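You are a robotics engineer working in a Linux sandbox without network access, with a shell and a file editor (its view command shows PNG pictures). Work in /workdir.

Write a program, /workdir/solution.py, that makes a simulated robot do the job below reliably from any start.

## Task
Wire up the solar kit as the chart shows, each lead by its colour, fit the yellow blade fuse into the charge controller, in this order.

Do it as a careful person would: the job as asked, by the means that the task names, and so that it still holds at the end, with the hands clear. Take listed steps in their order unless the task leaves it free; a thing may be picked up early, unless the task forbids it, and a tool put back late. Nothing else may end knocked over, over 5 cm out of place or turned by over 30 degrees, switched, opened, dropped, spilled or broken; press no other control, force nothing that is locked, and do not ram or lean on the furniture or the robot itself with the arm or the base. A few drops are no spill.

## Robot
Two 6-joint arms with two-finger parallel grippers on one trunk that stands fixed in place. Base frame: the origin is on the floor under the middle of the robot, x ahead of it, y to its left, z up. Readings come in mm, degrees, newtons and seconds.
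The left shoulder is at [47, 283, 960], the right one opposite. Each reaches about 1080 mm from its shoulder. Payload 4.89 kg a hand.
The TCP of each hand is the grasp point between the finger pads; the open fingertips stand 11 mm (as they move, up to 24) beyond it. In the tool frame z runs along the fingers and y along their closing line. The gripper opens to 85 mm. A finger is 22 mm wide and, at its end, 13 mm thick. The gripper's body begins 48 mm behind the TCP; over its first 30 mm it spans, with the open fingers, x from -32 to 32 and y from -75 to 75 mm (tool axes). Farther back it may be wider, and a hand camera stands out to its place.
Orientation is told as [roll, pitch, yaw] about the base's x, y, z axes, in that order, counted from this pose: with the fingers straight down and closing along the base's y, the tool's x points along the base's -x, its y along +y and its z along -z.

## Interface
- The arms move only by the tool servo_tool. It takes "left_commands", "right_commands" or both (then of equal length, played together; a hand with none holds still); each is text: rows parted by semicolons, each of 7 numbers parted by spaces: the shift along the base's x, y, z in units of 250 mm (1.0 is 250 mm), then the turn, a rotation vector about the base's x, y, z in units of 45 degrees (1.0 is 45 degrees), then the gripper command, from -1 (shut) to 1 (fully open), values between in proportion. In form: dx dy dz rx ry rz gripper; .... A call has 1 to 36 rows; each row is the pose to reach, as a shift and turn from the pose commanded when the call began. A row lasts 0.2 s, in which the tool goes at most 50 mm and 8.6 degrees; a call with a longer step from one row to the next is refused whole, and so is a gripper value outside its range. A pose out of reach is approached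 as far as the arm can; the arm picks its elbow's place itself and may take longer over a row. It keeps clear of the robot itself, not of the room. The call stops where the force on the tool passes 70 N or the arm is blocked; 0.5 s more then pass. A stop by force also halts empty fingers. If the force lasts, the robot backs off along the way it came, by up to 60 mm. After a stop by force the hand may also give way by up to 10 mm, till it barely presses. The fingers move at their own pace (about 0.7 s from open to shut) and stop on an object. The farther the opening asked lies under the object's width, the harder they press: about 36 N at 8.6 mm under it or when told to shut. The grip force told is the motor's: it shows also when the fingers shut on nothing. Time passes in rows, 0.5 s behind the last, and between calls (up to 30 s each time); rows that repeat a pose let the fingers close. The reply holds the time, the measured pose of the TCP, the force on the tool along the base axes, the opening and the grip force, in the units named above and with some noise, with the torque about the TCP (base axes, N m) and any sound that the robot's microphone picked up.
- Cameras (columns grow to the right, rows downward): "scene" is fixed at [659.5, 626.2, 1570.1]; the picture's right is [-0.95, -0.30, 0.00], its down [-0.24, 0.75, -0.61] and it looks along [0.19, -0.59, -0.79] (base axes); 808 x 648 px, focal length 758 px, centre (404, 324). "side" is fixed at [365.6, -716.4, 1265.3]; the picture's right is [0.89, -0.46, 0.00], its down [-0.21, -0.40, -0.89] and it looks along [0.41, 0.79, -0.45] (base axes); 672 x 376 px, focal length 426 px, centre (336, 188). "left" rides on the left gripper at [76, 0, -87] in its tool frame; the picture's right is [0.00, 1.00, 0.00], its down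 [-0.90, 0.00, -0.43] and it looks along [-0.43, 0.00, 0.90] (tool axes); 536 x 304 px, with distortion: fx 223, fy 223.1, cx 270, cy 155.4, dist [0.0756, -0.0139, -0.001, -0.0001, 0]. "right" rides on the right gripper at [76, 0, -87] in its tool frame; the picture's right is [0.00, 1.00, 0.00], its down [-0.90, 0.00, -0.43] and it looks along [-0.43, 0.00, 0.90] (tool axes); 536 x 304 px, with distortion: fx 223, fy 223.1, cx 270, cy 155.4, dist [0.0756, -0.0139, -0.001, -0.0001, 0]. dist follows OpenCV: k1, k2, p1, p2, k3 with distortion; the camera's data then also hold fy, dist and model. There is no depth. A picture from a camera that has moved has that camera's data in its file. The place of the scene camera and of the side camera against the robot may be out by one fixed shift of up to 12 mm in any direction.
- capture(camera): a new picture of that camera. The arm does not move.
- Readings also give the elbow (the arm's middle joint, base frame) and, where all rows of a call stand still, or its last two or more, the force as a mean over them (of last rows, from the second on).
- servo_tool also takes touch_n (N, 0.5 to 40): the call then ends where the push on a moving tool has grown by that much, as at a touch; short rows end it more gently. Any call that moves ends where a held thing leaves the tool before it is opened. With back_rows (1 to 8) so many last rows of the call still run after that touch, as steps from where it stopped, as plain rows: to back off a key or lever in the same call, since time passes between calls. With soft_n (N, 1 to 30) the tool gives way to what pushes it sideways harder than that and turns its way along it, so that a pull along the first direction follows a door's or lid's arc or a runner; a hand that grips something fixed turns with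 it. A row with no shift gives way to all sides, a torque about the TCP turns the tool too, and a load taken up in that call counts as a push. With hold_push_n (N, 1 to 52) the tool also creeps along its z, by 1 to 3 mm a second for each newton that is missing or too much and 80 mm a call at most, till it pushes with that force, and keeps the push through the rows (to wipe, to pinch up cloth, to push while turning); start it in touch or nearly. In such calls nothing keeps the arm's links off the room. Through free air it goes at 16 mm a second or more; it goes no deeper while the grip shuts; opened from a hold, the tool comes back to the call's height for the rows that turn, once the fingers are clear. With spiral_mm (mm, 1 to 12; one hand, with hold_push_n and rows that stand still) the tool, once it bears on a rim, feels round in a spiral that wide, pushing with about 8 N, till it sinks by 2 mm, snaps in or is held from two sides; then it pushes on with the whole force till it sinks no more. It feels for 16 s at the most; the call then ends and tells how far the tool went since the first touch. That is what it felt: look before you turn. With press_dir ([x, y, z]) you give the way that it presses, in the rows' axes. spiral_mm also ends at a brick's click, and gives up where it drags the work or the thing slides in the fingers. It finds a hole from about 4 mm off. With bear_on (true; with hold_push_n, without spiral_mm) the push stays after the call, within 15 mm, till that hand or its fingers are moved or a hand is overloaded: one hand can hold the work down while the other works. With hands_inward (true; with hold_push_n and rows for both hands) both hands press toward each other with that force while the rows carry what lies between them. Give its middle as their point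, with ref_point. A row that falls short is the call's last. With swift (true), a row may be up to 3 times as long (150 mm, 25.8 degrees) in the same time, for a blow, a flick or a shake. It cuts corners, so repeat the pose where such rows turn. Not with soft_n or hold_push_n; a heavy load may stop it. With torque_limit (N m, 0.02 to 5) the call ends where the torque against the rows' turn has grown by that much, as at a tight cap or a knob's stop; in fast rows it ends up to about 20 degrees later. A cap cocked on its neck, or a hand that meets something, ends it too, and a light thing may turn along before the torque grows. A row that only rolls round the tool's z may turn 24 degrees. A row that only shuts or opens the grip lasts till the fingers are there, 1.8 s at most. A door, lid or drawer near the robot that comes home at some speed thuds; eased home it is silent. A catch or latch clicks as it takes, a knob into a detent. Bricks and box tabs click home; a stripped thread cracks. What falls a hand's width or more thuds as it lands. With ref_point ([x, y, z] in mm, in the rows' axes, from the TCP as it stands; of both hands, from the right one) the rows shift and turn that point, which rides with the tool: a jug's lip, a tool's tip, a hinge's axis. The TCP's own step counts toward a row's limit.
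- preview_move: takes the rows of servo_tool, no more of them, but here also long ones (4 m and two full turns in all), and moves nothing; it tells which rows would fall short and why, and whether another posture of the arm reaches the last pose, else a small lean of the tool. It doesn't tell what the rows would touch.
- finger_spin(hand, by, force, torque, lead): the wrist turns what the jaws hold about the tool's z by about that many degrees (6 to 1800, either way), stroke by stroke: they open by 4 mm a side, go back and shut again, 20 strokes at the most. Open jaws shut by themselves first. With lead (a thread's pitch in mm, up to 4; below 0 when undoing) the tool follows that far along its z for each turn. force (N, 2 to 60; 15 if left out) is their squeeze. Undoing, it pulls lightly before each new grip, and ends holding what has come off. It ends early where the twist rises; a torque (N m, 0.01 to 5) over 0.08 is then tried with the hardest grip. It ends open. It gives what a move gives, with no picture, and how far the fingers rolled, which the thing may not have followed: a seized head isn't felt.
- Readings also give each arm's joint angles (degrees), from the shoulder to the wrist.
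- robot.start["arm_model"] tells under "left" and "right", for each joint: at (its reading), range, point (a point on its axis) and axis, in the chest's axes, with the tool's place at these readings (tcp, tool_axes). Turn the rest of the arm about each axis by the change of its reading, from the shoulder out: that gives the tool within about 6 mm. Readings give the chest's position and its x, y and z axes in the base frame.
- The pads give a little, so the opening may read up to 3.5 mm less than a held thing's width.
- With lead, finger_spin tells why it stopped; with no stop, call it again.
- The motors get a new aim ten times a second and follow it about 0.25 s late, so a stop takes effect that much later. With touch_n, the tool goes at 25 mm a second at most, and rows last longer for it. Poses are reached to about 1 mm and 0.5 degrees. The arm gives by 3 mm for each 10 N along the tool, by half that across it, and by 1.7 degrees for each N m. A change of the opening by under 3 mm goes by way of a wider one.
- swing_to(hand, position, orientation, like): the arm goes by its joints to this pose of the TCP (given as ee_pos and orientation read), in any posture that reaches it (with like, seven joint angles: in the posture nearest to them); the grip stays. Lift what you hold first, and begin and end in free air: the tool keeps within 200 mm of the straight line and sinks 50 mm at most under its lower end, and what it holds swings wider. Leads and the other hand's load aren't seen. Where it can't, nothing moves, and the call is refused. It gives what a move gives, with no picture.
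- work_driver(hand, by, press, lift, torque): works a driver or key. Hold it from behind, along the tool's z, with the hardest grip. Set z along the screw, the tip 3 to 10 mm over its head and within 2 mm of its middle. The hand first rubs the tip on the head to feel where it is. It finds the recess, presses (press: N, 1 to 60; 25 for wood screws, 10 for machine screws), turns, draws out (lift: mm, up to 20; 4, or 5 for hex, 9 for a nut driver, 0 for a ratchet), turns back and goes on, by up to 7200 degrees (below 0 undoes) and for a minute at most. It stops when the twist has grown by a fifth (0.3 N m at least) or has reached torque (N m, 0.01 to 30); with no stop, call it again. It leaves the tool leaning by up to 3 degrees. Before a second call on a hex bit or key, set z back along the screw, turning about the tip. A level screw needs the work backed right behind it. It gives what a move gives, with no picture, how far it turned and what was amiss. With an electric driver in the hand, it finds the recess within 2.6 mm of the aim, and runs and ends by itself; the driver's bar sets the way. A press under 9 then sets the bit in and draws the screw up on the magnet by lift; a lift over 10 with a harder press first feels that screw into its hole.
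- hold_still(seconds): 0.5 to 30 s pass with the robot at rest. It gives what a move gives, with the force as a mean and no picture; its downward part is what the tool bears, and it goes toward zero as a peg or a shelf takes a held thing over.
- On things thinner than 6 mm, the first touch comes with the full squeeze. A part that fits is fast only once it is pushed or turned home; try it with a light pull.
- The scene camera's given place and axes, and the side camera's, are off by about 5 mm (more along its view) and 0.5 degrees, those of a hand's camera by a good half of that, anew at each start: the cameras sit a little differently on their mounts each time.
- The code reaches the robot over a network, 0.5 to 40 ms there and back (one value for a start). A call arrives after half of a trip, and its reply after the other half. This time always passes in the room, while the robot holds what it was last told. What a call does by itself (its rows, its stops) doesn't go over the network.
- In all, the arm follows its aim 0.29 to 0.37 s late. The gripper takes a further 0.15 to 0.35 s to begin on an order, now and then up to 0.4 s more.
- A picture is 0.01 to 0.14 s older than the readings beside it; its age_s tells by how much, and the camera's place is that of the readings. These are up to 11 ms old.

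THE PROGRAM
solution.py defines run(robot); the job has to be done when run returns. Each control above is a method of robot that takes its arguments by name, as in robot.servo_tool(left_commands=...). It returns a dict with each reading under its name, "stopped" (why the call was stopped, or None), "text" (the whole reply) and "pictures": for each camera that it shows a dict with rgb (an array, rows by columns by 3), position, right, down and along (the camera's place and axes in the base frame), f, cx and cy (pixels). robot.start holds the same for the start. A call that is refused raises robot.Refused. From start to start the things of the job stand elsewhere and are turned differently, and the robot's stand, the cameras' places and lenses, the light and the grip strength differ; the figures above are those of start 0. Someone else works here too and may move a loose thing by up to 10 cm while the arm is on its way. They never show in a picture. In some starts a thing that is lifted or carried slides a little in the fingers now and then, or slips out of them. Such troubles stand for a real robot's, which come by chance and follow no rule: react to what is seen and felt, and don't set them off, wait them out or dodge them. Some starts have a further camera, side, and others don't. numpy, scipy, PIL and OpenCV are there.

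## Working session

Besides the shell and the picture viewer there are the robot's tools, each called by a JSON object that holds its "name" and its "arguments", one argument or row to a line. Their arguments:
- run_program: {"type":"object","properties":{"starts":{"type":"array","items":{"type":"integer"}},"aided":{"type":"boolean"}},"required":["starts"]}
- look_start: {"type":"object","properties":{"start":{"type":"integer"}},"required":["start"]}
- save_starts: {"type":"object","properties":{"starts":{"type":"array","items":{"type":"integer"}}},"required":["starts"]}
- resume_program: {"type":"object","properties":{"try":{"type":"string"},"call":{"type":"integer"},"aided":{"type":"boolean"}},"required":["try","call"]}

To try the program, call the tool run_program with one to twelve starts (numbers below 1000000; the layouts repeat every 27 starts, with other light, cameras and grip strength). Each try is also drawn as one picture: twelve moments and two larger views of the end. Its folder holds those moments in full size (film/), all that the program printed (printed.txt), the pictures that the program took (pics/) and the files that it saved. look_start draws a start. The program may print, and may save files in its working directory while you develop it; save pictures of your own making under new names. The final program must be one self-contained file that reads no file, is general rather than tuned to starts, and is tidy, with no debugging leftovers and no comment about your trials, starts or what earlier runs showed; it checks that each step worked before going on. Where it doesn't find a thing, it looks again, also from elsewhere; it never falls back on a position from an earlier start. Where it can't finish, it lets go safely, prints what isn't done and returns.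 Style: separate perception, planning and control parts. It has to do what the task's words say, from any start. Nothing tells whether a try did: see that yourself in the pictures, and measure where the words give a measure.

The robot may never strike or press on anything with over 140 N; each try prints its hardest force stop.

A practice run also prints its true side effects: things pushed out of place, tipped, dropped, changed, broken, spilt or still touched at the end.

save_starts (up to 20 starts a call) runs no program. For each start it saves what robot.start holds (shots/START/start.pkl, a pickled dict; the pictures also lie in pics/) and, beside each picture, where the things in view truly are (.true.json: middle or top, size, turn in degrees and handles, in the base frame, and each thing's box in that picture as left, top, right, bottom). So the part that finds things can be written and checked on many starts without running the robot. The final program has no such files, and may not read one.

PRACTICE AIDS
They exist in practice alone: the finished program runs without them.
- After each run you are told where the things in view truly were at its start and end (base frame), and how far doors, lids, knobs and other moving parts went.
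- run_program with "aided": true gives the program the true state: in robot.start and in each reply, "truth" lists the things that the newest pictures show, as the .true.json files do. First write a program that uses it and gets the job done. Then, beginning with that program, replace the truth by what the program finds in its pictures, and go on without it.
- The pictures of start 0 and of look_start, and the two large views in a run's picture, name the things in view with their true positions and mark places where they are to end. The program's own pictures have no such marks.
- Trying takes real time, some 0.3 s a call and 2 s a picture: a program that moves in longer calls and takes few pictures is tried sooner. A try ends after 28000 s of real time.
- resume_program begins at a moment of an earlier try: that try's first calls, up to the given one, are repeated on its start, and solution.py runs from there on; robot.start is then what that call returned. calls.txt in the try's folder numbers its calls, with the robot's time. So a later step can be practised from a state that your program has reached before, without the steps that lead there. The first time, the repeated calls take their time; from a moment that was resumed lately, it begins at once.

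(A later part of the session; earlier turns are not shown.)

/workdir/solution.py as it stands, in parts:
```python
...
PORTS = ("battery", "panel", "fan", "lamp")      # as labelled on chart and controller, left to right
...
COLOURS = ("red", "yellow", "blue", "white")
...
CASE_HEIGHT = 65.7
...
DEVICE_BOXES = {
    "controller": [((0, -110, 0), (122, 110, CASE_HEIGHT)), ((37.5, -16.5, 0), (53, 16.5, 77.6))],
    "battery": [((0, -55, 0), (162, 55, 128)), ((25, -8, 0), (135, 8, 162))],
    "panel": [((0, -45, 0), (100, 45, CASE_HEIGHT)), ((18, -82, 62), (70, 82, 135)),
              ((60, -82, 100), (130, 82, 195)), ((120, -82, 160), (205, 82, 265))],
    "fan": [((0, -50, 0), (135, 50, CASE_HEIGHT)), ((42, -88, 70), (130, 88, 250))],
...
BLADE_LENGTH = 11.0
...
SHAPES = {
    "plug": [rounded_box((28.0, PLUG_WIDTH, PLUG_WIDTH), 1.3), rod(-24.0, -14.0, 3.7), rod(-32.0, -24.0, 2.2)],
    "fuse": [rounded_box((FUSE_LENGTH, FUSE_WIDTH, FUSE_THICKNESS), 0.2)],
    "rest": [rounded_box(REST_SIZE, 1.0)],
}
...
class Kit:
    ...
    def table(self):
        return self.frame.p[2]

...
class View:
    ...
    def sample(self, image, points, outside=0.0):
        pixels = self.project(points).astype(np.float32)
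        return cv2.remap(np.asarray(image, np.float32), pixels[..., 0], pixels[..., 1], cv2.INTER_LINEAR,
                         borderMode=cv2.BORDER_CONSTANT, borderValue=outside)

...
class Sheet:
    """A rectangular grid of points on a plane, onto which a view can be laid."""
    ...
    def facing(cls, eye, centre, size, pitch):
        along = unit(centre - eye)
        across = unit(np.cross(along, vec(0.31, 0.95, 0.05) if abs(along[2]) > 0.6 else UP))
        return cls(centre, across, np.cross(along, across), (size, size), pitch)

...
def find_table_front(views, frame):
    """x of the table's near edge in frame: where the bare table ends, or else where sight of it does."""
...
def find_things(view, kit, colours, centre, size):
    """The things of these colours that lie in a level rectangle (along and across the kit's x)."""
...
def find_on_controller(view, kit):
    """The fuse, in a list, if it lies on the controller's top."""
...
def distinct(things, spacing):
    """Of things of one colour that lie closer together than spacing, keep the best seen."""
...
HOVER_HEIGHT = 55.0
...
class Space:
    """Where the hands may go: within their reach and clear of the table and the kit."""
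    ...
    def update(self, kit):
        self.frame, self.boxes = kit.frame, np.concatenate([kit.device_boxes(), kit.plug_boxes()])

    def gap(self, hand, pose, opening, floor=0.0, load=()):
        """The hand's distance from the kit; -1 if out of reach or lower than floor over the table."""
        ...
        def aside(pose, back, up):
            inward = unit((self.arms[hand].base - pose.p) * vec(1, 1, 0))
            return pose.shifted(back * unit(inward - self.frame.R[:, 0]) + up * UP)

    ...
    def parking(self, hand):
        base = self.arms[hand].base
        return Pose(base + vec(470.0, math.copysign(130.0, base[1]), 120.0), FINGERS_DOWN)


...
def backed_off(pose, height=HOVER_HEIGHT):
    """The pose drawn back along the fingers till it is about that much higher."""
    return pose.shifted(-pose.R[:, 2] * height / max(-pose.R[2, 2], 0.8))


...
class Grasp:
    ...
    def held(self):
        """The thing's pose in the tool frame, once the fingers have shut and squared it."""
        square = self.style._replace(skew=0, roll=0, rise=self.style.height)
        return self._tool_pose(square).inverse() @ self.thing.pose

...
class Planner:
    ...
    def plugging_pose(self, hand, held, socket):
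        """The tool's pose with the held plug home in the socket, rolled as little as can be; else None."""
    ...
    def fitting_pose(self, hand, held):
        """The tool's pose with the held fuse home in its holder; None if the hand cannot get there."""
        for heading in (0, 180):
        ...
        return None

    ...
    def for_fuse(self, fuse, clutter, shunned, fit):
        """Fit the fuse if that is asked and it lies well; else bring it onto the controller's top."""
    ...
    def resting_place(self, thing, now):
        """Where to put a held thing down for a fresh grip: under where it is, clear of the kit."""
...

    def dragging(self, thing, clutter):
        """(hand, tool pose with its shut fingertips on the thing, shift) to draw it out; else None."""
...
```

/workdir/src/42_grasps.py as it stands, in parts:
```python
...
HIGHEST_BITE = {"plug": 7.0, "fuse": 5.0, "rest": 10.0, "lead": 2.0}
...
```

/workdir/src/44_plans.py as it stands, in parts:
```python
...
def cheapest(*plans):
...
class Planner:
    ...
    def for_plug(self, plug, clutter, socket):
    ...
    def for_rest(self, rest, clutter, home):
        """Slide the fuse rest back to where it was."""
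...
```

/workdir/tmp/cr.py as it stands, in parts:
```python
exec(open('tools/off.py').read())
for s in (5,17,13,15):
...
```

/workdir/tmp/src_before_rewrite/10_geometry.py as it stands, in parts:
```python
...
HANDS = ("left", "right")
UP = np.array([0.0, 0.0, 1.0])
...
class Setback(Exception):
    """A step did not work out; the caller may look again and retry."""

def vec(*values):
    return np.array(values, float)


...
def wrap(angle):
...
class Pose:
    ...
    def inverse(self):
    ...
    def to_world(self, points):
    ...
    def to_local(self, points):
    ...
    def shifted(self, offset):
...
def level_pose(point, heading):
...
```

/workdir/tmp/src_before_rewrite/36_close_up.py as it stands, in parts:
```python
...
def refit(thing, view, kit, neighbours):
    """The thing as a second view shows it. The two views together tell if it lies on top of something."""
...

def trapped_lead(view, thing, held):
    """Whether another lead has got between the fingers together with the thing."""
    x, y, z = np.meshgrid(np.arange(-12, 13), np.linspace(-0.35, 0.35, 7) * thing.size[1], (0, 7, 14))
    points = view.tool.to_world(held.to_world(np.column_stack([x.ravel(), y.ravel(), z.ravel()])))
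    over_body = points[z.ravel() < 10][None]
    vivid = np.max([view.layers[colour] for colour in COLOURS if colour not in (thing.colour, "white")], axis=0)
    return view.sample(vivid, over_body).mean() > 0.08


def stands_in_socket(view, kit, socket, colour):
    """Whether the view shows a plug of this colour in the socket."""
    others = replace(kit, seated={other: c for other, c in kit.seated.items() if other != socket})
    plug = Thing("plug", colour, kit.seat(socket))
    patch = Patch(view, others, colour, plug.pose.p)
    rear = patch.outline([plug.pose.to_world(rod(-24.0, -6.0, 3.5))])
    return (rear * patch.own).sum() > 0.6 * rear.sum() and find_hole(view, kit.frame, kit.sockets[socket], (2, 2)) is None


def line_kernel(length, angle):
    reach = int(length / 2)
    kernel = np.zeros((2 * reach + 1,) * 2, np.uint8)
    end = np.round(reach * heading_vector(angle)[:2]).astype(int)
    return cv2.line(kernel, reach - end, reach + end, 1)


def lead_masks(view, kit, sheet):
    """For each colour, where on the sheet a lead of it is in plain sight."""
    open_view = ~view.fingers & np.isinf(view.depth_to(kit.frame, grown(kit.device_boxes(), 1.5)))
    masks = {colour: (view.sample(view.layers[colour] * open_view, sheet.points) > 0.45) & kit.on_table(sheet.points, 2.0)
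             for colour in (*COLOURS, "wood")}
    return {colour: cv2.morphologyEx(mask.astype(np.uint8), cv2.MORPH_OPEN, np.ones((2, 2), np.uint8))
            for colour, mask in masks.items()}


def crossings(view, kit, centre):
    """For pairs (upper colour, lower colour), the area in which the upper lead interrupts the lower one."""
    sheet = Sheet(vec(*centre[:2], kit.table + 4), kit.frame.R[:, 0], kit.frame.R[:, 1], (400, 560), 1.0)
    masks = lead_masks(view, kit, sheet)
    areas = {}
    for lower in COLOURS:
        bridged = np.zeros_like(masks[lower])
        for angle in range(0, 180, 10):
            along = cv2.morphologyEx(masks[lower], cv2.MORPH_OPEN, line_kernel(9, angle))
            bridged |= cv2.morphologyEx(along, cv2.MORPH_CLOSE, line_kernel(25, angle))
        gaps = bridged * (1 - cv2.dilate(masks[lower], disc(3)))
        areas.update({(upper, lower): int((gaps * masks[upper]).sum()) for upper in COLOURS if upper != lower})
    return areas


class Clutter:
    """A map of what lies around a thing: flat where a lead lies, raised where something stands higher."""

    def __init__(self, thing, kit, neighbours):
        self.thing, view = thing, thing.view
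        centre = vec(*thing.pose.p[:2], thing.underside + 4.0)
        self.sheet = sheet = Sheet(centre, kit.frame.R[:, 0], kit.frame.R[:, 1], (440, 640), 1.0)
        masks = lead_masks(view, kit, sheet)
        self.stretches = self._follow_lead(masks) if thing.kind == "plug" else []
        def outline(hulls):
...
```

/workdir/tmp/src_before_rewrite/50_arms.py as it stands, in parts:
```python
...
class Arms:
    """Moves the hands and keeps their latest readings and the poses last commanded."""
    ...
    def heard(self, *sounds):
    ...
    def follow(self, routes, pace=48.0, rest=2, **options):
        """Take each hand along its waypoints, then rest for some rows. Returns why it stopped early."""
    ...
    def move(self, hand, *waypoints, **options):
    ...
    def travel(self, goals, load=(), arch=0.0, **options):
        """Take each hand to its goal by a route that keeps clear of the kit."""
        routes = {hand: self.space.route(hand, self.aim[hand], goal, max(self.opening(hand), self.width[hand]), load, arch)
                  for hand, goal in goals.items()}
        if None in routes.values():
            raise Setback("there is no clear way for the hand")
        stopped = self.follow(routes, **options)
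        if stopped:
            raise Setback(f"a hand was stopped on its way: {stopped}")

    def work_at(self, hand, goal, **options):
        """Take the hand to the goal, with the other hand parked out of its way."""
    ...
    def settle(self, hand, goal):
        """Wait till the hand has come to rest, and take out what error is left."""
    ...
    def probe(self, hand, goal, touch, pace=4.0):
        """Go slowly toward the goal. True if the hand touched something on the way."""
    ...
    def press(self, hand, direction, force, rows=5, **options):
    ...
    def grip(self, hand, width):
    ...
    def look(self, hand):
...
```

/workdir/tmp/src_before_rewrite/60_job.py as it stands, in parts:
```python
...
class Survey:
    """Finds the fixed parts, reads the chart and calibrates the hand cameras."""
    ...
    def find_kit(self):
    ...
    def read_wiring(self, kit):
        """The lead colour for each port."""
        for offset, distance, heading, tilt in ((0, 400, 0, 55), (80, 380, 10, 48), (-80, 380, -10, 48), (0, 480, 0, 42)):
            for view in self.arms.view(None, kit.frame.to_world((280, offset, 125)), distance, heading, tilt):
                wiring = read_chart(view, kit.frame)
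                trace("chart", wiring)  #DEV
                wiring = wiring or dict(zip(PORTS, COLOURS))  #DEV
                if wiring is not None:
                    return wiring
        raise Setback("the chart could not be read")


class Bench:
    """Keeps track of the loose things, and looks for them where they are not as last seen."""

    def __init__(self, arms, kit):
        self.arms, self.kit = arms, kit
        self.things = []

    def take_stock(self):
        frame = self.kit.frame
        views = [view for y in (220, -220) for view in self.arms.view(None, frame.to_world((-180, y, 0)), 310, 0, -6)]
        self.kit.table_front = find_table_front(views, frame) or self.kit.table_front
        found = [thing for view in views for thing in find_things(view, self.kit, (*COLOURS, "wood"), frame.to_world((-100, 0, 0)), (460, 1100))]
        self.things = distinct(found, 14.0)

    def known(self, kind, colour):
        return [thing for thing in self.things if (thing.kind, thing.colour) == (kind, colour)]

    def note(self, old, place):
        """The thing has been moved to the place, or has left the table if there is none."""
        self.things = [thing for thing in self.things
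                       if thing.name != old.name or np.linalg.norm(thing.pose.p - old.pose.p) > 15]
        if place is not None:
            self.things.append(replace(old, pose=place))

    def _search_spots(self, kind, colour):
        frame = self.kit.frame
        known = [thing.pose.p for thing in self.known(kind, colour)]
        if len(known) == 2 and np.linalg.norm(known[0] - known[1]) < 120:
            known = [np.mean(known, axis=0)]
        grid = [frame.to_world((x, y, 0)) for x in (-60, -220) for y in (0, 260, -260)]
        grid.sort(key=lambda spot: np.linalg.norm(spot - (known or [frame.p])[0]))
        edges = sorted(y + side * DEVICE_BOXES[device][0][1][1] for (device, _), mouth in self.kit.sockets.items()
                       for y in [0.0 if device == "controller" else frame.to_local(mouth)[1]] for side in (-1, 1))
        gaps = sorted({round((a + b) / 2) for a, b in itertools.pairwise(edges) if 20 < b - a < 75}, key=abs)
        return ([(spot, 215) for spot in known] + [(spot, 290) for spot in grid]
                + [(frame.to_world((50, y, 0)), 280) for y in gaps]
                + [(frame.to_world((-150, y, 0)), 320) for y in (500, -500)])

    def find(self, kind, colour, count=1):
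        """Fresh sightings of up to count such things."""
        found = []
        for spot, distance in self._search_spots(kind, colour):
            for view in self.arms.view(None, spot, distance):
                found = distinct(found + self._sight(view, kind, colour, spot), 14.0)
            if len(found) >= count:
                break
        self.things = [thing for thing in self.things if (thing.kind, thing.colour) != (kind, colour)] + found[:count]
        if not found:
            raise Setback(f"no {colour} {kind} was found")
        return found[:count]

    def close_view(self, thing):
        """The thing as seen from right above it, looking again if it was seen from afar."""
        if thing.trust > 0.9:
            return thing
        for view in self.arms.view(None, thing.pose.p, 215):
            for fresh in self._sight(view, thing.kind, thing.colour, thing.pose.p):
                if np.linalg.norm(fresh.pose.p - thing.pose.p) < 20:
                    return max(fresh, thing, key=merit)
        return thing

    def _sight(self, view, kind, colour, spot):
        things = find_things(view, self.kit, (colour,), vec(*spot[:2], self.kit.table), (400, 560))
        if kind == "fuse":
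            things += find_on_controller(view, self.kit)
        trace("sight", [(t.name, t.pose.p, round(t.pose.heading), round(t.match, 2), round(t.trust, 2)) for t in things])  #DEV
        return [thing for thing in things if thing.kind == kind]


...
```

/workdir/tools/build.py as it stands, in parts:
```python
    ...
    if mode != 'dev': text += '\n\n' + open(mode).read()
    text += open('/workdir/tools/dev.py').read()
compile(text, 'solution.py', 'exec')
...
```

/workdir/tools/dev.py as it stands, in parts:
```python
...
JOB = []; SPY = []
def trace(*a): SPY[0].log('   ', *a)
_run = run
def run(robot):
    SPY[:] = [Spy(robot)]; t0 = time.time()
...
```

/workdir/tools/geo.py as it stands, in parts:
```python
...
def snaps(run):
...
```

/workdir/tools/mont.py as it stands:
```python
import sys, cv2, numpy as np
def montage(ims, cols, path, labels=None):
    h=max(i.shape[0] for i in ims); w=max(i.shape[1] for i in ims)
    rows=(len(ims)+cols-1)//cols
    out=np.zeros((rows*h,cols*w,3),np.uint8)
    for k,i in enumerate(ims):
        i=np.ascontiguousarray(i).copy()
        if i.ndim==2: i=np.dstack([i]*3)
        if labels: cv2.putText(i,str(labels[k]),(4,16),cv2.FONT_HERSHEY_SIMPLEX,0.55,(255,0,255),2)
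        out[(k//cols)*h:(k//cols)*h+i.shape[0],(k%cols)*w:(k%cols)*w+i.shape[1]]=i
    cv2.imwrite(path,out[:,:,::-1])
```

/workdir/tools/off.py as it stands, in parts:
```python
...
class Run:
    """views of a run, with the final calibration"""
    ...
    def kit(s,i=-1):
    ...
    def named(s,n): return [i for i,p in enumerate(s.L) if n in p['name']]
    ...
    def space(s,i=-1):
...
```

```bash
cd /workdir && python3 - <<'E'
p='src/36_close_up.py'; s=open(p).read()
a=s.index('def trapped_lead'); b=s.index('def stands_in_socket')
s=s[:a]+'''def trapped_lead(view, thing, held):
    """Whether another lead lies over the held thing, between the fingers."""
    patch = Sheet.facing(view.pose.p, (view.tool @ held).p, 60, 0.5)
    body = patch.outline(view.pose.p, [(view.tool @ held).to_world(SHAPES[thing.kind][0] * vec(1, 0.75, 1))])
    vivid = np.max([view.layers[colour] for colour in COLOURS if colour not in (thing.colour, "white")], axis=0)
    share = (view.sample(vivid, patch.points) * body).sum() / body.sum()
    trace("trapped %.2f own %.2f" % (share, (view.sample(view.layers[thing.colour], patch.points) * body).sum() / body.sum()))  #DEV
    return share > 0.12


'''+s[b:]
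a=s.index('def line_kernel'); b=s.index('def lead_masks')
keep=s[a:b]; s=s[:a]+s[b:]
a=s.index('def crossings'); b=s.index('class Clutter')
keep+=s[a:b]; s=s[:a]+s[b:]
open('tmp/crossings_code.py','w').write(keep)
open(p,'w').write(s)

p='src/50_arms.py'; s=open(p).read()
s=s.replace('''        """Take each hand to its goal by a route that keeps clear of the kit."""
''','''        """Take each hand to its goal by a route that keeps clear of the kit."""
        for hand in goals:
            if self.space.gap(hand, self.aim[hand], self.opening(hand), 0.6 * HOVER_HEIGHT) < 0.3:
                self.follow({hand: [backed_off(self.aim[hand])]}, pace=20.0, rest=0)
''')
open(p,'w').write(s)
E
cat > src/52_skills.py <<'E'


class Skills:
    """What one hand does with one thing. Each skill checks itself and raises Setback if it failed."""

    def __init__(self, arms, planner):
        self.arms, self.planner, self.kit = arms, planner, planner.kit
        self.grasp = None      # of the thing now in a hand
        self.held = None       # its pose in the tool frame

    @property
    def load(self):
        return (self.held.to_world(self.grasp.thing.extent),)

    def close_in(self, grasp, neighbours):
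        """Hover over the thing and look again; returns the grasp made to fit what is seen."""
        arms, hand, thing = self.arms, grasp.hand, grasp.thing
        arms.width[hand] = grasp.opening
        arms.work_at(hand, backed_off(grasp.pose), rest=3)
        if thing.kind == "lead":
            return grasp
        fresh = refit(thing, arms.look(hand), self.kit, neighbours)
        trace("refit", fresh.pose.p - thing.pose.p, "m%.2f t%.2f" % (fresh.match, fresh.trust))  #DEV
        if fresh.trust > 0.3 and fresh.match < 0.55:
            raise Setback(f"the {thing.name} is no longer where it was")
        return Grasp(hand, fresh, grasp.style)

    def pinch(self, grasp):
        """Come down over the thing by touch, and shut the fingers on it."""
        arms, hand, thing = self.arms, grasp.hand, grasp.thing
        by_touch = thing.kind == "lead" or 5 < thing.underside - self.kit.table < CASE_HEIGHT - 5
        arms.settle(hand, backed_off(grasp.pose, 20.0))
        if arms.probe(hand, backed_off(grasp.pose, -4.0 * by_touch), 3.0):
            short = arms.pose(hand).p[2] - grasp.pose.p[2]
            trace("touch short %.1f" % short)  #DEV
            if short > max(HIGHEST_BITE[thing.kind] - grasp.style.height, 1.5):
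                arms.move(hand, backed_off(grasp.pose))
                raise Setback(f"the fingers met something above the {thing.name}")
            arms.move(hand, arms.aim[hand].shifted(0.6 * UP))
        self.held = grasp.held.shifted((grasp.pose.p - arms.pose(hand).p) @ grasp.pose.R * vec(1, 0, 1))
        arms.grip(hand, 0.0)
        self.grasp = grasp
        if not self.holding():
            opening = arms.opening(hand)
            self.let_go()
            raise Setback(f"the fingers shut to {opening:.1f} mm on the {thing.name}")

    def lift(self):
        arms, hand, thing = self.arms, self.grasp.hand, self.grasp.thing
        start = arms.aim[hand]
        arms.move(hand, backed_off(start), pace=25.0, rest=2)
        self.check_grip()
        if trapped_lead(arms.look(hand), thing, self.held):
            arms.move(hand, start.shifted(UP), pace=15.0)
            self.let_go()
            raise Setback(f"another lead was caught with the {thing.name}")

    def holding(self):
        return max(self.grasp.width - 3.5, 1.0) < self.arms.opening(self.grasp.hand) < self.grasp.width + 2.0

    def check_grip(self):
        if not self.holding():
            raise Setback(f"the {self.grasp.thing.name} slipped out of the fingers")

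    def carry(self, goal, rest=2):
        """Take the held thing to the goal; a plug goes in an arch, so that its lead clears the table."""
        hand, options = self.grasp.hand, {}
        if self.grasp.thing.kind == "plug":
            options = {"arch": min(0.35 * np.linalg.norm(goal.p - self.arms.aim[hand].p), 130.0), "touch_n": 8.0}
        self.arms.travel({hand: goal}, self.load, pace=32.0, rest=rest, **options)
        self.check_grip()

    def let_go(self):
        hand, opening = self.grasp.hand, self.grasp.opening
        self.grasp = None
        self.arms.grip(hand, opening)
        self.arms.move(hand, backed_off(self.arms.aim[hand]), pace=25.0, rest=0)

    def set_down(self, place):
        """Lower the held thing at the place till it touches, and let go."""
        arms, hand = self.arms, self.grasp.hand
        pose = place @ self.held.inverse()
        self.carry(backed_off(pose), rest=0)
        arms.move(hand, pose.shifted(20 * UP), pace=20.0)
        if arms.probe(hand, pose.shifted(-1.0 * UP), 2.5):
            arms.move(hand, arms.aim[hand].shifted(0.7 * UP), rest=0)
        self.let_go()

    def slide(self, place):
        """Draw the held thing along the table to the place, and let go."""
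        arms, hand = self.arms, self.grasp.hand
        start = arms.aim[hand].shifted(2 * UP)
        arms.follow({hand: [start, place @ self.grasp.thing.pose.inverse() @ start]}, pace=5.0, touch_n=8.0)
        self.let_go()

    def plug_in(self, socket):
        arms, hand, inward = self.arms, self.grasp.hand, self.kit.frame.R[:, 0]
        home = self.planner.plugging_pose(hand, self.held, socket)
        if home is None:
            raise Setback(f"the {self.grasp.thing.name} sits too badly in the fingers")
        ready = home.shifted(-19 * inward)
        self.carry(home.shifted(45 * UP - 45 * inward), rest=0)
        arms.move(hand, ready.shifted(8 * UP - 6 * inward), ready, pace=20.0, rest=0)
        if not self._insert(home, ready, inward, 18.0, (5.0, 9.0)):
            arms.move(hand, home.shifted(45 * UP - 60 * inward), pace=15.0)
            raise Setback(f"the {self.grasp.thing.name} would not go into its socket")
        self.kit.seated[socket] = self.grasp.thing.colour
        self.let_go()

    def fit_fuse(self):
        arms, hand = self.arms, self.grasp.hand
        home = self.planner.fitting_pose(hand, self.held)
        if home is None:
            raise Setback("the fuse sits too badly in the fingers")
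        self.carry(home.shifted(45 * UP), rest=0)
        if not self._insert(home, home.shifted((BLADE_LENGTH + 7) * UP), -UP, 25.0, (3.0, 6.0)):
            arms.move(hand, home.shifted(45 * UP), pace=15.0)
            raise Setback("the fuse would not go into its holder")
        self.let_go()

    def _insert(self, home, ready, direction, force, searches):
        """Touch the opening's rim, feel for the opening and press in. True once it is heard to catch."""
        arms, hand = self.arms, self.grasp.hand
        for search in searches:
            arms.settle(hand, ready)
            self.check_grip()
            trace_hold(self, home)  #DEV
            arms.probe(hand, home.shifted(3 * direction), 3.0, pace=2.5)
            trace("touch at", (arms.pose(hand).p - home.p))  #DEV
            if not arms.heard("snap", "click"):
                arms.press(hand, direction, force, spiral_mm=search)
                trace("spiral to", (arms.pose(hand).p - home.p), arms.reading.get("heard"))  #DEV
            if not arms.heard("snap", "click") and (arms.pose(hand).p - home.p) @ direction > -5.0:
                arms.press(hand, direction, 1.3 * force, rows=8)
                trace("press to", (arms.pose(hand).p - home.p), arms.reading.get("heard"))  #DEV
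            if arms.heard("snap", "click"):
                return True
            arms.look(hand)  #DEV
            arms.move(hand, arms.aim[hand].shifted(((ready.p - arms.aim[hand].p) @ direction) * direction), pace=6.0, rest=0)
        return False

    def drag(self, hand, pose, shift):
        """Press the shut fingertips lightly on a thing and draw it along the table."""
        arms = self.arms
        arms.width[hand] = 0.0
        arms.work_at(hand, backed_off(pose, 90.0))
        if arms.probe(hand, backed_off(pose, 8.0), 5.0, pace=5.0):
            arms.move(hand, backed_off(pose, 90.0), pace=20.0)
            raise Setback("the hand met something on its way down")
        if arms.probe(hand, pose.shifted(-4 * UP), 2.0, pace=2.0):
            arms.follow({hand: [arms.aim[hand].shifted(shift)]}, pace=6.0, hold_push_n=3.0, press_dir=[0, 0, -1])
        arms.move(hand, backed_off(arms.aim[hand], 90.0), pace=25.0)
E
python3 - <<'E'
p='/workdir/src/60_job.py'; s=open(p).read()
a=s.index('class Bench:')
s=s[:a].replace('                wiring = wiring or dict(zip(PORTS, COLOURS))  #DEV\n','')+'''class Bench:
    """Keeps track of the loose things, and looks for them where they are not as last seen."""

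    def __init__(self, arms, kit):
        self.arms, self.kit = arms, kit
        self.things = []
        self.fuse_on_table = True

    def take_stock(self):
        frame = self.kit.frame
        views = [view for y in (220, -220) for view in self.arms.view(None, frame.to_world((-180, y, 0)), 310, 0, -6)]
        self.kit.table_front = find_table_front(views, frame) or self.kit.table_front
        self.things = distinct([thing for view in views for colour in (*COLOURS, "wood")
                                for thing in self._sight(view, colour, frame.to_world((-100, 0, 0)), (460, 1100))])

    def known(self, kind, colour):
        return [thing for thing in self.things if (thing.kind, thing.colour) == (kind, colour)]

    def note(self, old, place):
        """The thing has been moved to the place, or has left the table if there is none."""
        self.things = [thing for thing in self.things if thing.name != old.name or thing.distance(old.pose.p) > 15]
        if place is not None:
            self.things.append(replace(old, pose=place))

    def find(self, kind, colour):
        """Fresh sightings of such things, and of the others of their colour, from the first place that has one."""
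        self.fuse_on_table |= kind == "fuse"
        for spot, distance in self._search_spots(kind, colour):
            for view in self.arms.view(None, spot, distance):
                seen = self._sight(view, colour, spot)
                wanted = [thing for thing in seen if thing.kind == kind]
                if wanted and wanted[0].trust < 0.9:
                    seen = self._look_closer(wanted[0], seen)
                    wanted = [thing for thing in seen if thing.kind == kind]
                if wanted:
                    self.things = [thing for thing in self.things if thing.name != wanted[0].name
                                   or kind == "plug" and thing.distance(view.pose.p) > 200] + wanted
                    return wanted, seen
        raise Missing(f"no {colour} {kind} was found")

    def _look_closer(self, thing, seen):
        for view in self.arms.view(None, thing.pose.p, 215):
            return self._sight(view, thing.colour, thing.pose.p)
        return seen

    def _search_spots(self, kind, colour):
        """(place, distance) of the looks to take: where last seen, then all over the table and between the devices."""
        frame = self.kit.frame
        known = [thing.pose.p for thing in self.known(kind, colour)]
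        if len(known) == 2 and np.linalg.norm(known[0] - known[1]) < 120:
            known = [np.mean(known, axis=0)]
        grid = [frame.to_world((x, y, 0)) for x in (-60, -220) for y in (0, 260, -260)]
        grid.sort(key=lambda spot: np.linalg.norm(spot - (known or [frame.p])[0]))
        edges = sorted(y + side * DEVICE_BOXES[device][0][1][1] for (device, _), mouth in self.kit.sockets.items()
                       for y in [0.0 if device == "controller" else frame.to_local(mouth)[1]] for side in (-1, 1))
        gaps = sorted({round((a + b) / 2) for a, b in itertools.pairwise(edges) if 20 < b - a < 75}, key=abs)
        return ([(spot, 215) for spot in known] + [(spot, 290) for spot in grid]
                + [(frame.to_world((50, y, 0)), 280) for y in gaps]
                + [(frame.to_world((-150, y, 0)), 320) for y in (500, -500)])

    def _sight(self, view, colour, centre, size=(400, 560)):
        fuse_too = colour == "yellow" and self.fuse_on_table
        things = find_things(view, self.kit, colour, centre, size, fuse_too)
        things = distinct(things + (find_on_controller(view, self.kit) if fuse_too else []))
        trace("sight", [(t.name, t.pose.p, round(t.pose.heading), round(t.match, 2), round(t.trust, 2)) for t in things])  #DEV
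        return things

    def check_sockets(self):
        """Look at the plugs that were seated, and forget those that are no longer in their sockets."""
        views = []
        for socket in sorted(self.kit.seated, key=lambda socket: self.kit.sockets[socket][1]):
            mouth, colour = self.kit.sockets[socket], self.kit.seated[socket]
            looks = (self.arms.view(None, mouth, 190, heading, 25) for heading in (0, 30))
            near = [view for view in views if abs(view.pose.p[1] - mouth[1]) < 80]
            for view in itertools.chain(near, itertools.chain.from_iterable(looks)):
                views.append(view)
                if stands_in_socket(view, self.kit, socket, colour):
                    break
            else:
                print(f"Setback: the {colour} plug is not in its socket on the {socket[0]}")
                trace("SETBACK not seated", socket)  #DEV
                del self.kit.seated[socket]


class Job:
    TRIES = 8          # steps for each plug, and for the fuse
    ROUNDS = 3         # of wiring and checking

    def __init__(self, robot):
        self.arms = Arms(robot, Space(robot.start))
        self.kit = self.wiring = self.bench = self.planner = self.skills = self.rest_home = None
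        self.fuse_fitted = False
        JOB[:] = [self]  #DEV

    def prepare(self):
        self.arms.width = dict.fromkeys(HANDS, 28.0)
        survey = Survey(self.arms)
        self.kit = survey.find_kit()
        trace("frame", self.kit.frame.p, "%.2f" % self.kit.frame.heading, {k[0][:3]: v for k, v in self.kit.sockets.items() if k[0] != "controller"})  #DEV
        self.wiring = survey.read_wiring(self.kit)
        self.planner = Planner(self.arms.space, self.kit)
        self.skills = Skills(self.arms, self.planner)
        self.bench = Bench(self.arms, self.kit)
        self.bench.take_stock()
        self.rest_home = next((rest.pose for rest in self.bench.known("rest", "wood")), None)

    def handle(self, kind, colour, plan_for, fit=None, done=lambda thing: False):
        """Find a thing and bring it step by step to its goal, looking anew after each step or setback."""
        for _ in range(self.TRIES):
            plan = None
            self.arms.space.update(self.kit, self.bench.known("fuse", "yellow") if kind != "fuse" and not self.bench.fuse_on_table else [])
            try:
                things, seen = self.bench.find(kind, colour)
                if done(things[0]):
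                    return True
                thing, plan = self._choose(things, seen, plan_for)
                trace("plan", thing.name, thing.pose.p, plan and (plan.action, plan.grasp.thing.kind, "%.0f" % plan.cost, plan.grasp.hand, tuple(round(v, 1) for v in plan.grasp.style), plan.place and (plan.place.p, round(plan.place.heading))))  #DEV
                if plan is None:
                    self._draw_out(thing)
                elif self._carry_out(thing, plan, [other for other in seen if other is not thing], fit):
                    return True
            except Missing as missing:
                print(f"Setback: {missing}")
                trace("SETBACK", missing)  #DEV
                return False
            except Setback as setback:
                print(f"Setback: {setback}")
                trace("SETBACK", setback)  #DEV
                if plan is not None:
                    self.planner.failures[plan.grasp.family] += 1
                self._recover()
        return False

    def _choose(self, things, seen, plan_for):
        """(thing, plan) that is cheapest. The plug nearest the robot leaves without crossing its own lead."""
        things = sorted(things[:2], key=lambda thing: self.kit.frame.to_local(thing.pose.p)[0])
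        best, best_cost = (things[0], None), math.inf
        for rank, thing in enumerate(things):
            handicap = 5.0 * rank + 20.0 * max(0.0, 0.9 - min(thing.trust, thing.match))
            if handicap < best_cost:
                plan = plan_for(thing, Clutter(thing, self.kit, [other for other in seen if other is not thing]))
                if plan is not None and plan.cost + handicap < best_cost:
                    best, best_cost = (thing, plan), plan.cost + handicap
        return best

    def _carry_out(self, thing, plan, neighbours, fit):
        """Do one planned step. True if the thing is then fitted."""
        skills = self.skills
        skills.pinch(skills.close_in(plan.grasp, neighbours))
        if plan.action == "slide":
            skills.slide(plan.place)
        else:
            skills.lift()
            if plan.action == "fit":
                fit()
                self.bench.note(thing, None)
                return True
            skills.set_down(plan.place)
        self.bench.note(thing, plan.place @ plan.grasp.thing.pose.inverse() @ thing.pose)
        return False

    def _draw_out(self, thing):
        way = self.planner.dragging(thing)
        if way is None:
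            raise Missing(f"the {thing.name} is out of the hands' reach")
        self.skills.drag(*way)
        self.bench.note(thing, thing.pose.shifted(way[2]))

    def _recover(self):
        """After a setback, put down what is still in the hand and note where it should be looked for."""
        skills = self.skills
        if skills.grasp is None:
            return
        hand, thing, opening = skills.grasp.hand, skills.grasp.thing, skills.grasp.opening
        now = self.arms.pose(hand) @ skills.held
        place = self.planner.resting_place(thing, now, [other for other in self.bench.things if other.distance(thing.pose.p) > 15])
        try:
            if skills.holding():
                skills.set_down(place)
            else:
                place = level_pose(vec(*now.p[:2], place.p[2]), now.heading)
        except Setback as setback:
            print(f"Setback: {setback}")
            trace("SETBACK in recovery", setback)  #DEV
        if skills.grasp is not None:
            skills.grasp = None
            self.arms.grip(hand, opening)
        self.bench.note(thing, place)

    def stow_fuse(self):
        """Lay the fuse on the controller, where no lead can cover it or sweep it away."""
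        self.bench.fuse_on_table = not self.handle(
            "fuse", "yellow", lambda fuse, clutter: self.planner.for_fuse(fuse, clutter, fit=False),
            done=lambda fuse: fuse.underside > self.kit.table + CASE_HEIGHT / 2)

    def open_sockets(self, port):
        return [socket for socket in ((port, port), ("controller", port)) if socket not in self.kit.seated]

    def connect(self, port):
        """Plug in what is still loose of the port's lead, the device's end first."""
        for socket in self.open_sockets(port):
            if not self.handle("plug", self.wiring[port], functools.partial(self.planner.for_plug, socket=socket),
                               functools.partial(self.skills.plug_in, socket)):
                return

    def wiring_order(self):
        """Leads that lie near the robot go first, before a wired lead comes down on them; long spans first."""
        def rank(port):
            depths = [self.kit.frame.to_local(plug.pose.p)[0] for plug in self.bench.known("plug", self.wiring[port])]
            span = np.linalg.norm(self.kit.sockets[port, port] - self.kit.sockets["controller", port])
            return np.mean(depths or [0.0]) - span / 2

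        order = sorted(PORTS, key=rank)
        trace("order", order)  #DEV
        order = ["panel", "lamp", "fan", "battery"]  #DEV
        return order

    def wire(self):
        order = self.wiring_order()
        for _ in range(self.ROUNDS):
            for port in order:
                self.connect(port)
            self.restore_rest()
            self.bench.check_sockets()
            if self.wired:
                return

    @property
    def wired(self):
        return not any(map(self.open_sockets, PORTS))

    def restore_rest(self):
        """Put the fuse rest back if the leads have swept it aside."""
        def in_place(rest):
            trace("rest off by %.0f %.0f" % (rest.distance(self.rest_home.p), wrap(2 * (rest.pose.heading - self.rest_home.heading)) / 2))  #DEV
            return rest.distance(self.rest_home.p) < 35 and abs(wrap(2 * (rest.pose.heading - self.rest_home.heading))) < 40

        if self.rest_home is not None:
            self.handle("rest", "wood", functools.partial(self.planner.for_rest, home=self.rest_home), done=in_place)

    def fit_fuse(self):
        self.fuse_fitted = self.handle("fuse", "yellow", functools.partial(self.planner.for_fuse, fit=True),
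                                       self.skills.fit_fuse)

    def withdraw(self):
        for hand in HANDS:
            try:
                self.arms.travel({hand: self.arms.space.parking(hand)})
            except Setback as setback:
                print(f"Setback: {setback}")

    def undone(self):
        """What is left of the job, in words."""
        if self.wiring is None:
            return ["the whole job"]
        plugs = [f"the {self.wiring[port]} lead's plug in the {device}" for port in PORTS
                 for device, _ in self.open_sockets(port)]
        return plugs + ([] if self.fuse_fitted else ["the fuse"])


def run(robot):
    job = Job(robot)
    try:
        job.prepare()
        job.stow_fuse()
        job.wire()
        if job.wired:
            job.fit_fuse()
        for y in (200, -200): job.arms.view(None, job.kit.frame.to_world((-100, y, 0)), 330, 0, 0)  #DEV
    except Setback as setback:
        print(f"Given up: {setback}")
    job.withdraw()
    undone = job.undone()
    print("Not done: " + "; ".join(undone) if undone else "Done: the kit is wired and the fuse is fitted.")
'''
open(p,'w').write(s)
p='/workdir/src/10_geometry.py'; s=open(p).read()
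s=s.replace('''def vec(*values):''','''class Missing(Setback):
    """A thing cannot be found or reached, so that an immediate retry is of no use."""


def vec(*values):''')
open(p,'w').write(s)
p='/workdir/tools/dev.py'; s=open(p).read()
s=s.replace('''_run = run
''','''def trace_hold(skills, home):
    hand = skills.grasp.hand; skills.arms.look(hand); T = SPY[0].snaps[-1]['truth']
    want = (skills.arms.pose(hand) @ skills.held).p
    near = [np.array(t['centre']) - want for t in T or [] if skills.grasp.thing.colour in t['name'] and ('plug' in t['name'] or 'blade' in t['name'])]
    if near: trace('hold truth-nominal', min(near, key=np.linalg.norm))
_run = run
''')
open(p,'w').write(s)
E
python3 tools/build.py dev && python3 -m pyflakes solution.py 2>/dev/null | head; python3 -c "import pyflakes" 
```

```text
2084 linesTraceback (most recent call last):
  File "<string>", line 1, in <module>
    import pyflakes
ModuleNotFoundError: No module named 'pyflakes'
```

```bash
cd /workdir && cat > tmp/pl.py <<'E'
exec(open('tools/off.py').read())
for a in sys.argv[1:]:
    name,i,c=a.split('/'); i=int(i); r=Run(name); v=r.view(i); kit=r.kit(i); sp=r.space(i); pl=Planner(sp,kit)
    t0=time.time(); F=find_things(v,kit,c,vec(*v.pose.p[:2],740)+(50,0,0),(400,560),c=='yellow')
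    port=PORTS[COLOURS.index(c)] if c in COLOURS else None
    for f in F:
        t0=time.time(); cl=Clutter(f,kit,[o for o in F if o is not f])
        if f.kind=='plug': plan=pl.for_plug(f,cl,(port,port) if (port,port) not in kit.seated else ('controller',port))
        elif f.kind=='fuse': plan=pl.for_fuse(f,cl,False)
        else: plan=pl.for_rest(f,cl,level_pose(f.pose.p+(30,30,0),f.pose.heading+20))
        print(a,f.name,f.pose.p,round(f.pose.heading),'m%.2f t%.2f'%(f.match,f.trust),len(cl.stretches),plan and (plan.action,plan.grasp.thing.kind,'%.0f'%plan.cost,plan.grasp.hand,tuple(round(float(x),1) for x in plan.grasp.style),plan.place and (plan.place.p,round(plan.place.heading))),'%.1fs'%(time.time()-t0))
E
python3 - <<'E'
exec(open('/workdir/tools/off.py').read())
r=Run('008_start15'); print(r.named('stock'), r.named('find>view')[:30])
E
python3 tmp/pl.py 008_start15/24/yellow 008_start15/23/blue 008_start15/23/white 008_start15/24/red 008_start15/24/wood 008_start15/37/yellow
```

```text
[20, 21] [22, 24, 25, 28, 31, 34, 37, 38, 39, 40, 41, 42, 43, 44, 45, 46, 47, 48, 49, 50, 52, 53, 55, 56, 58, 59, 61, 63, 64, 66]
008_start15/23/blue blue plug [766.9  44.7 746.8] -58 m0.91 t1.32 3 ('fit', 'plug', '0', 'right', (0.0, 0.0, 25.0, 0.0, -2.0, 14.0, 1.5), None) 0.8s
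008_start15/23/blue blue plug [804.3  68.  746.8] -58 m0.90 t0.96 4 ('fit', 'plug', '6', 'right', (0.0, 0.0, 15.0, 0.0, -2.0, 7.0, 1.5), None) 0.6s
008_start15/37/yellow yellow plug [664.8 -90.3 746.8] 82 m0.91 t1.22 16 ('carry', 'plug', '24', 'right', (90.0, 0.0, 38.0, 0.0, -7.0, 12.0, 2.0), (array([ 703.2, -190.5,  746.8]), 0)) 7.5s
008_start15/37/yellow yellow plug [652.9 -76.2 746.8] 82 m0.91 t1.26 16 ('carry', 'plug', '22', 'right', (270.0, 0.0, 25.0, 0.0, -7.0, 12.0, 4.8), (array([629. , -51.1, 746.8]), 0)) 6.3s
```

{"name": "run_program", "arguments": {
  "starts": [9,11,13,15],
  "aided": true
}}

```text
start 9: the program ran to its end; ended at 1137 s after 441 calls; force stops 0; side effects: none; picture: runs/009_start9/film.png
truly, at the start (base frame, mm): yellow kit lead middle [722.0, -63.0, 743.0]; yellow barrel plug middle [613.0, 57.0, 747.0], turned 125.0 degrees; yellow barrel plug middle [650.0, 82.0, 747.0], turned 94.0 degrees; red kit lead middle [800.0, -223.0, 743.0]; red barrel plug middle [782.0, -79.0, 747.0], turned 28.0 degrees; red barrel plug middle [822.0, -60.0, 747.0], turned 94.0 degrees; white kit lead middle [648.0, 392.0, 743.0]; white barrel plug middle [640.0, 231.0, 747.0], turned 93.0 degrees; white barrel plug middle [683.0, 233.0, 747.0], turned 85.0 degrees; blue kit lead middle [721.0, 420.0, 743.0]; blue barrel plug middle [736.0, 261.0, 747.0], turned 139.0 degrees; blue barrel plug middle [779.0, 266.0, 747.0], turned 111.0 degrees; yellow blade fuse middle [859.0, 230.0, 744.0], turned -40.0 degrees; charge controller middle [941.0, 100.0, 779.0], turned -90.0 degrees; fuse rest middle [736.0, 104.0, 748.0], turned -58.0 degrees
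truly, at the end (base frame, mm): yellow kit lead middle [772.0, 280.0, 755.0]; yellow barrel plug middle [866.0, 484.0, 775.0], turned -53.0 degrees; yellow barrel plug middle [866.0, 125.0, 775.0], turned 90.0 degrees; red kit lead middle [716.0, 279.0, 754.0]; red barrel plug middle [866.0, 315.0, 775.0], turned 82.0 degrees; red barrel plug middle [865.0, 175.0, 776.0], turned 102.0 degrees; white kit lead middle [711.0, -53.0, 759.0]; white barrel plug middle [865.0, -120.0, 776.0], turned -48.0 degrees; white barrel plug middle [866.0, 25.0, 774.0], turned -131.0 degrees; blue kit lead middle [744.0, -76.0, 763.0]; blue barrel plug middle [866.0, 74.0, 775.0], turned 85.0 degrees; blue barrel plug middle [865.0, -274.0, 775.0], turned -94.0 degrees; yellow blade fuse middle [925.0, 100.0, 823.0], turned 90.0 degrees; charge controller middle [941.0, 100.0, 779.0], turned -90.0 degrees
Setback: the fingers met something above the white plug
Setback: the blue plug is no longer where it was
Setback: the fingers met something above the blue lead
Setback: the fingers shut to 4.9 mm on the blue plug
Setback: the blue plug is no longer where it was
Setback: the blue plug would not go into its socket
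Setback: the blue plug would not go into its socket
Done: the kit is wired and the fuse is fitted.
real 1485 s, sim 1137 s, 120 pics

start 11: the program ran to its end; ended at 1904 s after 766 calls; force stops 0; side effects: none; picture: runs/009_start11/film.png
truly, at the start (base frame, mm): yellow kit lead middle [610.0, -265.0, 743.0]; yellow barrel plug middle [656.0, -110.0, 747.0], turned 15.0 degrees; yellow barrel plug middle [696.0, -128.0, 747.0], turned 12.0 degrees; red kit lead middle [740.0, -215.0, 743.0]; red barrel plug middle [723.0, -51.0, 747.0], turned 105.0 degrees; red barrel plug middle [764.0, -65.0, 747.0], turned 49.0 degrees; white kit lead middle [626.0, 317.0, 743.0]; white barrel plug middle [637.0, 155.0, 747.0], turned 109.0 degrees; white barrel plug middle [680.0, 164.0, 747.0], turned 96.0 degrees; blue kit lead middle [777.0, 328.0, 743.0]; blue barrel plug middle [800.0, 168.0, 747.0], turned 123.0 degrees; blue barrel plug middle [843.0, 180.0, 747.0], turned 103.0 degrees; yellow blade fuse middle [732.0, 33.0, 744.0], turned -68.0 degrees; charge controller middle [941.0, 50.0, 779.0], turned -90.0 degrees; fuse rest middle [661.0, 41.0, 748.0], turned -95.0 degrees
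truly, at the end (base frame, mm): yellow kit lead middle [736.0, 255.0, 750.0]; yellow barrel plug middle [866.0, 434.0, 775.0], turned 99.0 degrees; yellow barrel plug middle [865.0, 75.0, 774.0], turned 23.0 degrees; red kit lead middle [800.0, 117.0, 763.0]; red barrel plug middle [866.0, 125.0, 775.0], turned 83.0 degrees; red barrel plug middle [866.0, 264.0, 775.0], turned -19.0 degrees; white kit lead middle [715.0, -69.0, 752.0]; white barrel plug middle [865.0, -170.0, 775.0], turned 94.0 degrees; white barrel plug middle [865.0, -25.0, 774.0], turned 128.0 degrees; blue kit lead middle [700.0, -175.0, 749.0]; blue barrel plug middle [865.0, -325.0, 775.0], turned -123.0 degrees; blue barrel plug middle [790.0, 30.0, 751.0], turned 42.0 degrees; yellow blade fuse middle [944.0, 101.0, 810.0], turned -47.0 degrees; charge controller middle [941.0, 50.0, 779.0], turned -90.0 degrees
Setback: the white plug is no longer where it was
Setback: the blue plug would not go into its socket
Setback: the fingers met something above the red plug
Setback: the fingers shut to 19.5 mm on the red plug
Setback: the fingers shut to 19.6 mm on the red plug
Setback: the blue plug is not in its socket on the controller
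Setback: no blue plug was found
Setback: the fingers shut to 19.8 mm on the red plug
Setback: the fingers shut to 19.5 mm on the red plug
Setback: the fingers shut to 18.9 mm on the red plug
Setback: the fingers shut to 19.3 mm on the red plug
Setback: the fingers shut to 19.7 mm on the red plug
Setback: another lead was caught with the blue plug
Setback: another lead was caught with the blue plug
Setback: another lead was caught with the blue plug
Setback: the blue plug would not go into its socket
Setback: the blue plug would not go into its socket
Setback: the blue plug would not go into its socket
Setback: the blue plug would not go into its socket
Not done: the blue lead's plug in the controller; the fuse
real 2398 s, sim 1904 s, 190 pics

start 13: the program ran to its end; ended at 893 s after 340 calls; force stops 0; side effects: none; picture: runs/009_start13/film.png
truly, at the start (base frame, mm): yellow kit lead middle [591.0, -202.0, 741.0]; yellow barrel plug middle [643.0, -49.0, 747.0], turned -24.0 degrees; yellow barrel plug middle [682.0, -69.0, 747.0], turned -14.0 degrees; red kit lead middle [798.0, -206.0, 743.0]; red barrel plug middle [779.0, -45.0, 747.0], turned 117.0 degrees; red barrel plug middle [823.0, -46.0, 747.0], turned 66.0 degrees; white kit lead middle [598.0, 291.0, 742.0]; white barrel plug middle [625.0, 131.0, 747.0], turned 162.0 degrees; white barrel plug middle [667.0, 144.0, 747.0], turned 159.0 degrees; blue kit lead middle [801.0, 399.0, 743.0]; blue barrel plug middle [761.0, 258.0, 747.0], turned 56.0 degrees; blue barrel plug middle [798.0, 235.0, 747.0], turned 61.0 degrees; yellow blade fuse middle [846.0, 108.0, 744.0], turned 42.0 degrees; charge controller middle [941.0, 100.0, 779.0], turned -90.0 degrees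; fuse rest middle [742.0, 97.0, 748.0], turned -109.0 degrees
truly, at the end (base frame, mm): yellow kit lead middle [735.0, 304.0, 752.0]; yellow barrel plug middle [865.0, 485.0, 775.0], turned -108.0 degrees; yellow barrel plug middle [865.0, 125.0, 774.0], turned -48.0 degrees; red kit lead middle [709.0, 248.0, 755.0]; red barrel plug middle [865.0, 315.0, 776.0], turned 128.0 degrees; red barrel plug middle [865.0, 175.0, 776.0], turned 105.0 degrees; white kit lead middle [709.0, -54.0, 751.0]; white barrel plug middle [866.0, -120.0, 775.0], turned -89.0 degrees; white barrel plug middle [865.0, 25.0, 774.0], turned -173.0 degrees; blue kit lead middle [819.0, -60.0, 762.0]; blue barrel plug middle [865.0, 75.0, 776.0], turned -11.0 degrees; blue barrel plug middle [866.0, -275.0, 775.0], turned -100.0 degrees; yellow blade fuse middle [925.0, 100.0, 823.0], turned 90.0 degrees; charge controller middle [941.0, 100.0, 779.0], turned -90.0 degrees
Setback: another lead was caught with the red plug
Setback: another lead was caught with the red plug
Setback: the fingers met something above the red lead
Done: the kit is wired and the fuse is fitted.
real 1068 s, sim 893 s, 87 pics

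start 15: the program ran to its end; ended at 1026 s after 389 calls; force stops 0; side effects: none; picture: runs/009_start15/film.png
truly, at the start (base frame, mm): yellow kit lead middle [637.0, -254.0, 743.0]; yellow barrel plug middle [613.0, -93.0, 747.0], turned 91.0 degrees; yellow barrel plug middle [657.0, -93.0, 747.0], turned 76.0 degrees; red kit lead middle [766.0, -308.0, 743.0]; red barrel plug middle [769.0, -146.0, 747.0], turned 109.0 degrees; red barrel plug middle [812.0, -152.0, 747.0], turned 58.0 degrees; white kit lead middle [568.0, 243.0, 733.0]; white barrel plug middle [633.0, 96.0, 747.0], turned -121.0 degrees; white barrel plug middle [670.0, 119.0, 747.0], turned -153.0 degrees; blue kit lead middle [700.0, 190.0, 743.0]; blue barrel plug middle [767.0, 43.0, 747.0], turned 139.0 degrees; blue barrel plug middle [804.0, 66.0, 747.0], turned 119.0 degrees; yellow blade fuse middle [844.0, -44.0, 744.0], turned -176.0 degrees; charge controller middle [941.0, 0.0, 779.0], turned -90.0 degrees; fuse rest middle [683.0, 0.0, 748.0], turned -112.0 degrees
truly, at the end (base frame, mm): yellow kit lead middle [781.0, 151.0, 758.0]; yellow barrel plug middle [866.0, 384.0, 775.0], turned -145.0 degrees; yellow barrel plug middle [865.0, 24.0, 775.0], turned -128.0 degrees; red kit lead middle [709.0, 150.0, 751.0]; red barrel plug middle [866.0, 214.0, 776.0], turned 94.0 degrees; red barrel plug middle [865.0, 75.0, 774.0], turned -1.0 degrees; white kit lead middle [710.0, -160.0, 753.0]; white barrel plug middle [865.0, -220.0, 775.0], turned 86.0 degrees; white barrel plug middle [865.0, -75.0, 775.0], turned -121.0 degrees; blue kit lead middle [733.0, -193.0, 755.0]; blue barrel plug middle [866.0, -375.0, 775.0], turned 98.0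 degrees; blue barrel plug middle [865.0, -26.0, 776.0], turned -33.0 degrees; yellow blade fuse middle [914.0, 55.0, 810.0], turned -129.0 degrees; charge controller middle [941.0, 0.0, 779.0], turned -90.0 degrees
Setback: the right hand was stopped: stopped in row 5 (right hand): the held thing left the tool; the commanded pose is now the measured one
Setback: the fingers met something above the yellow fuse
Setback: the fingers shut to 33.2 mm on the yellow fuse
Setback: the fingers shut to 33.0 mm on the yellow fuse
Not done: the fuse
real 1138 s, sim 1026 s, 95 pics
```

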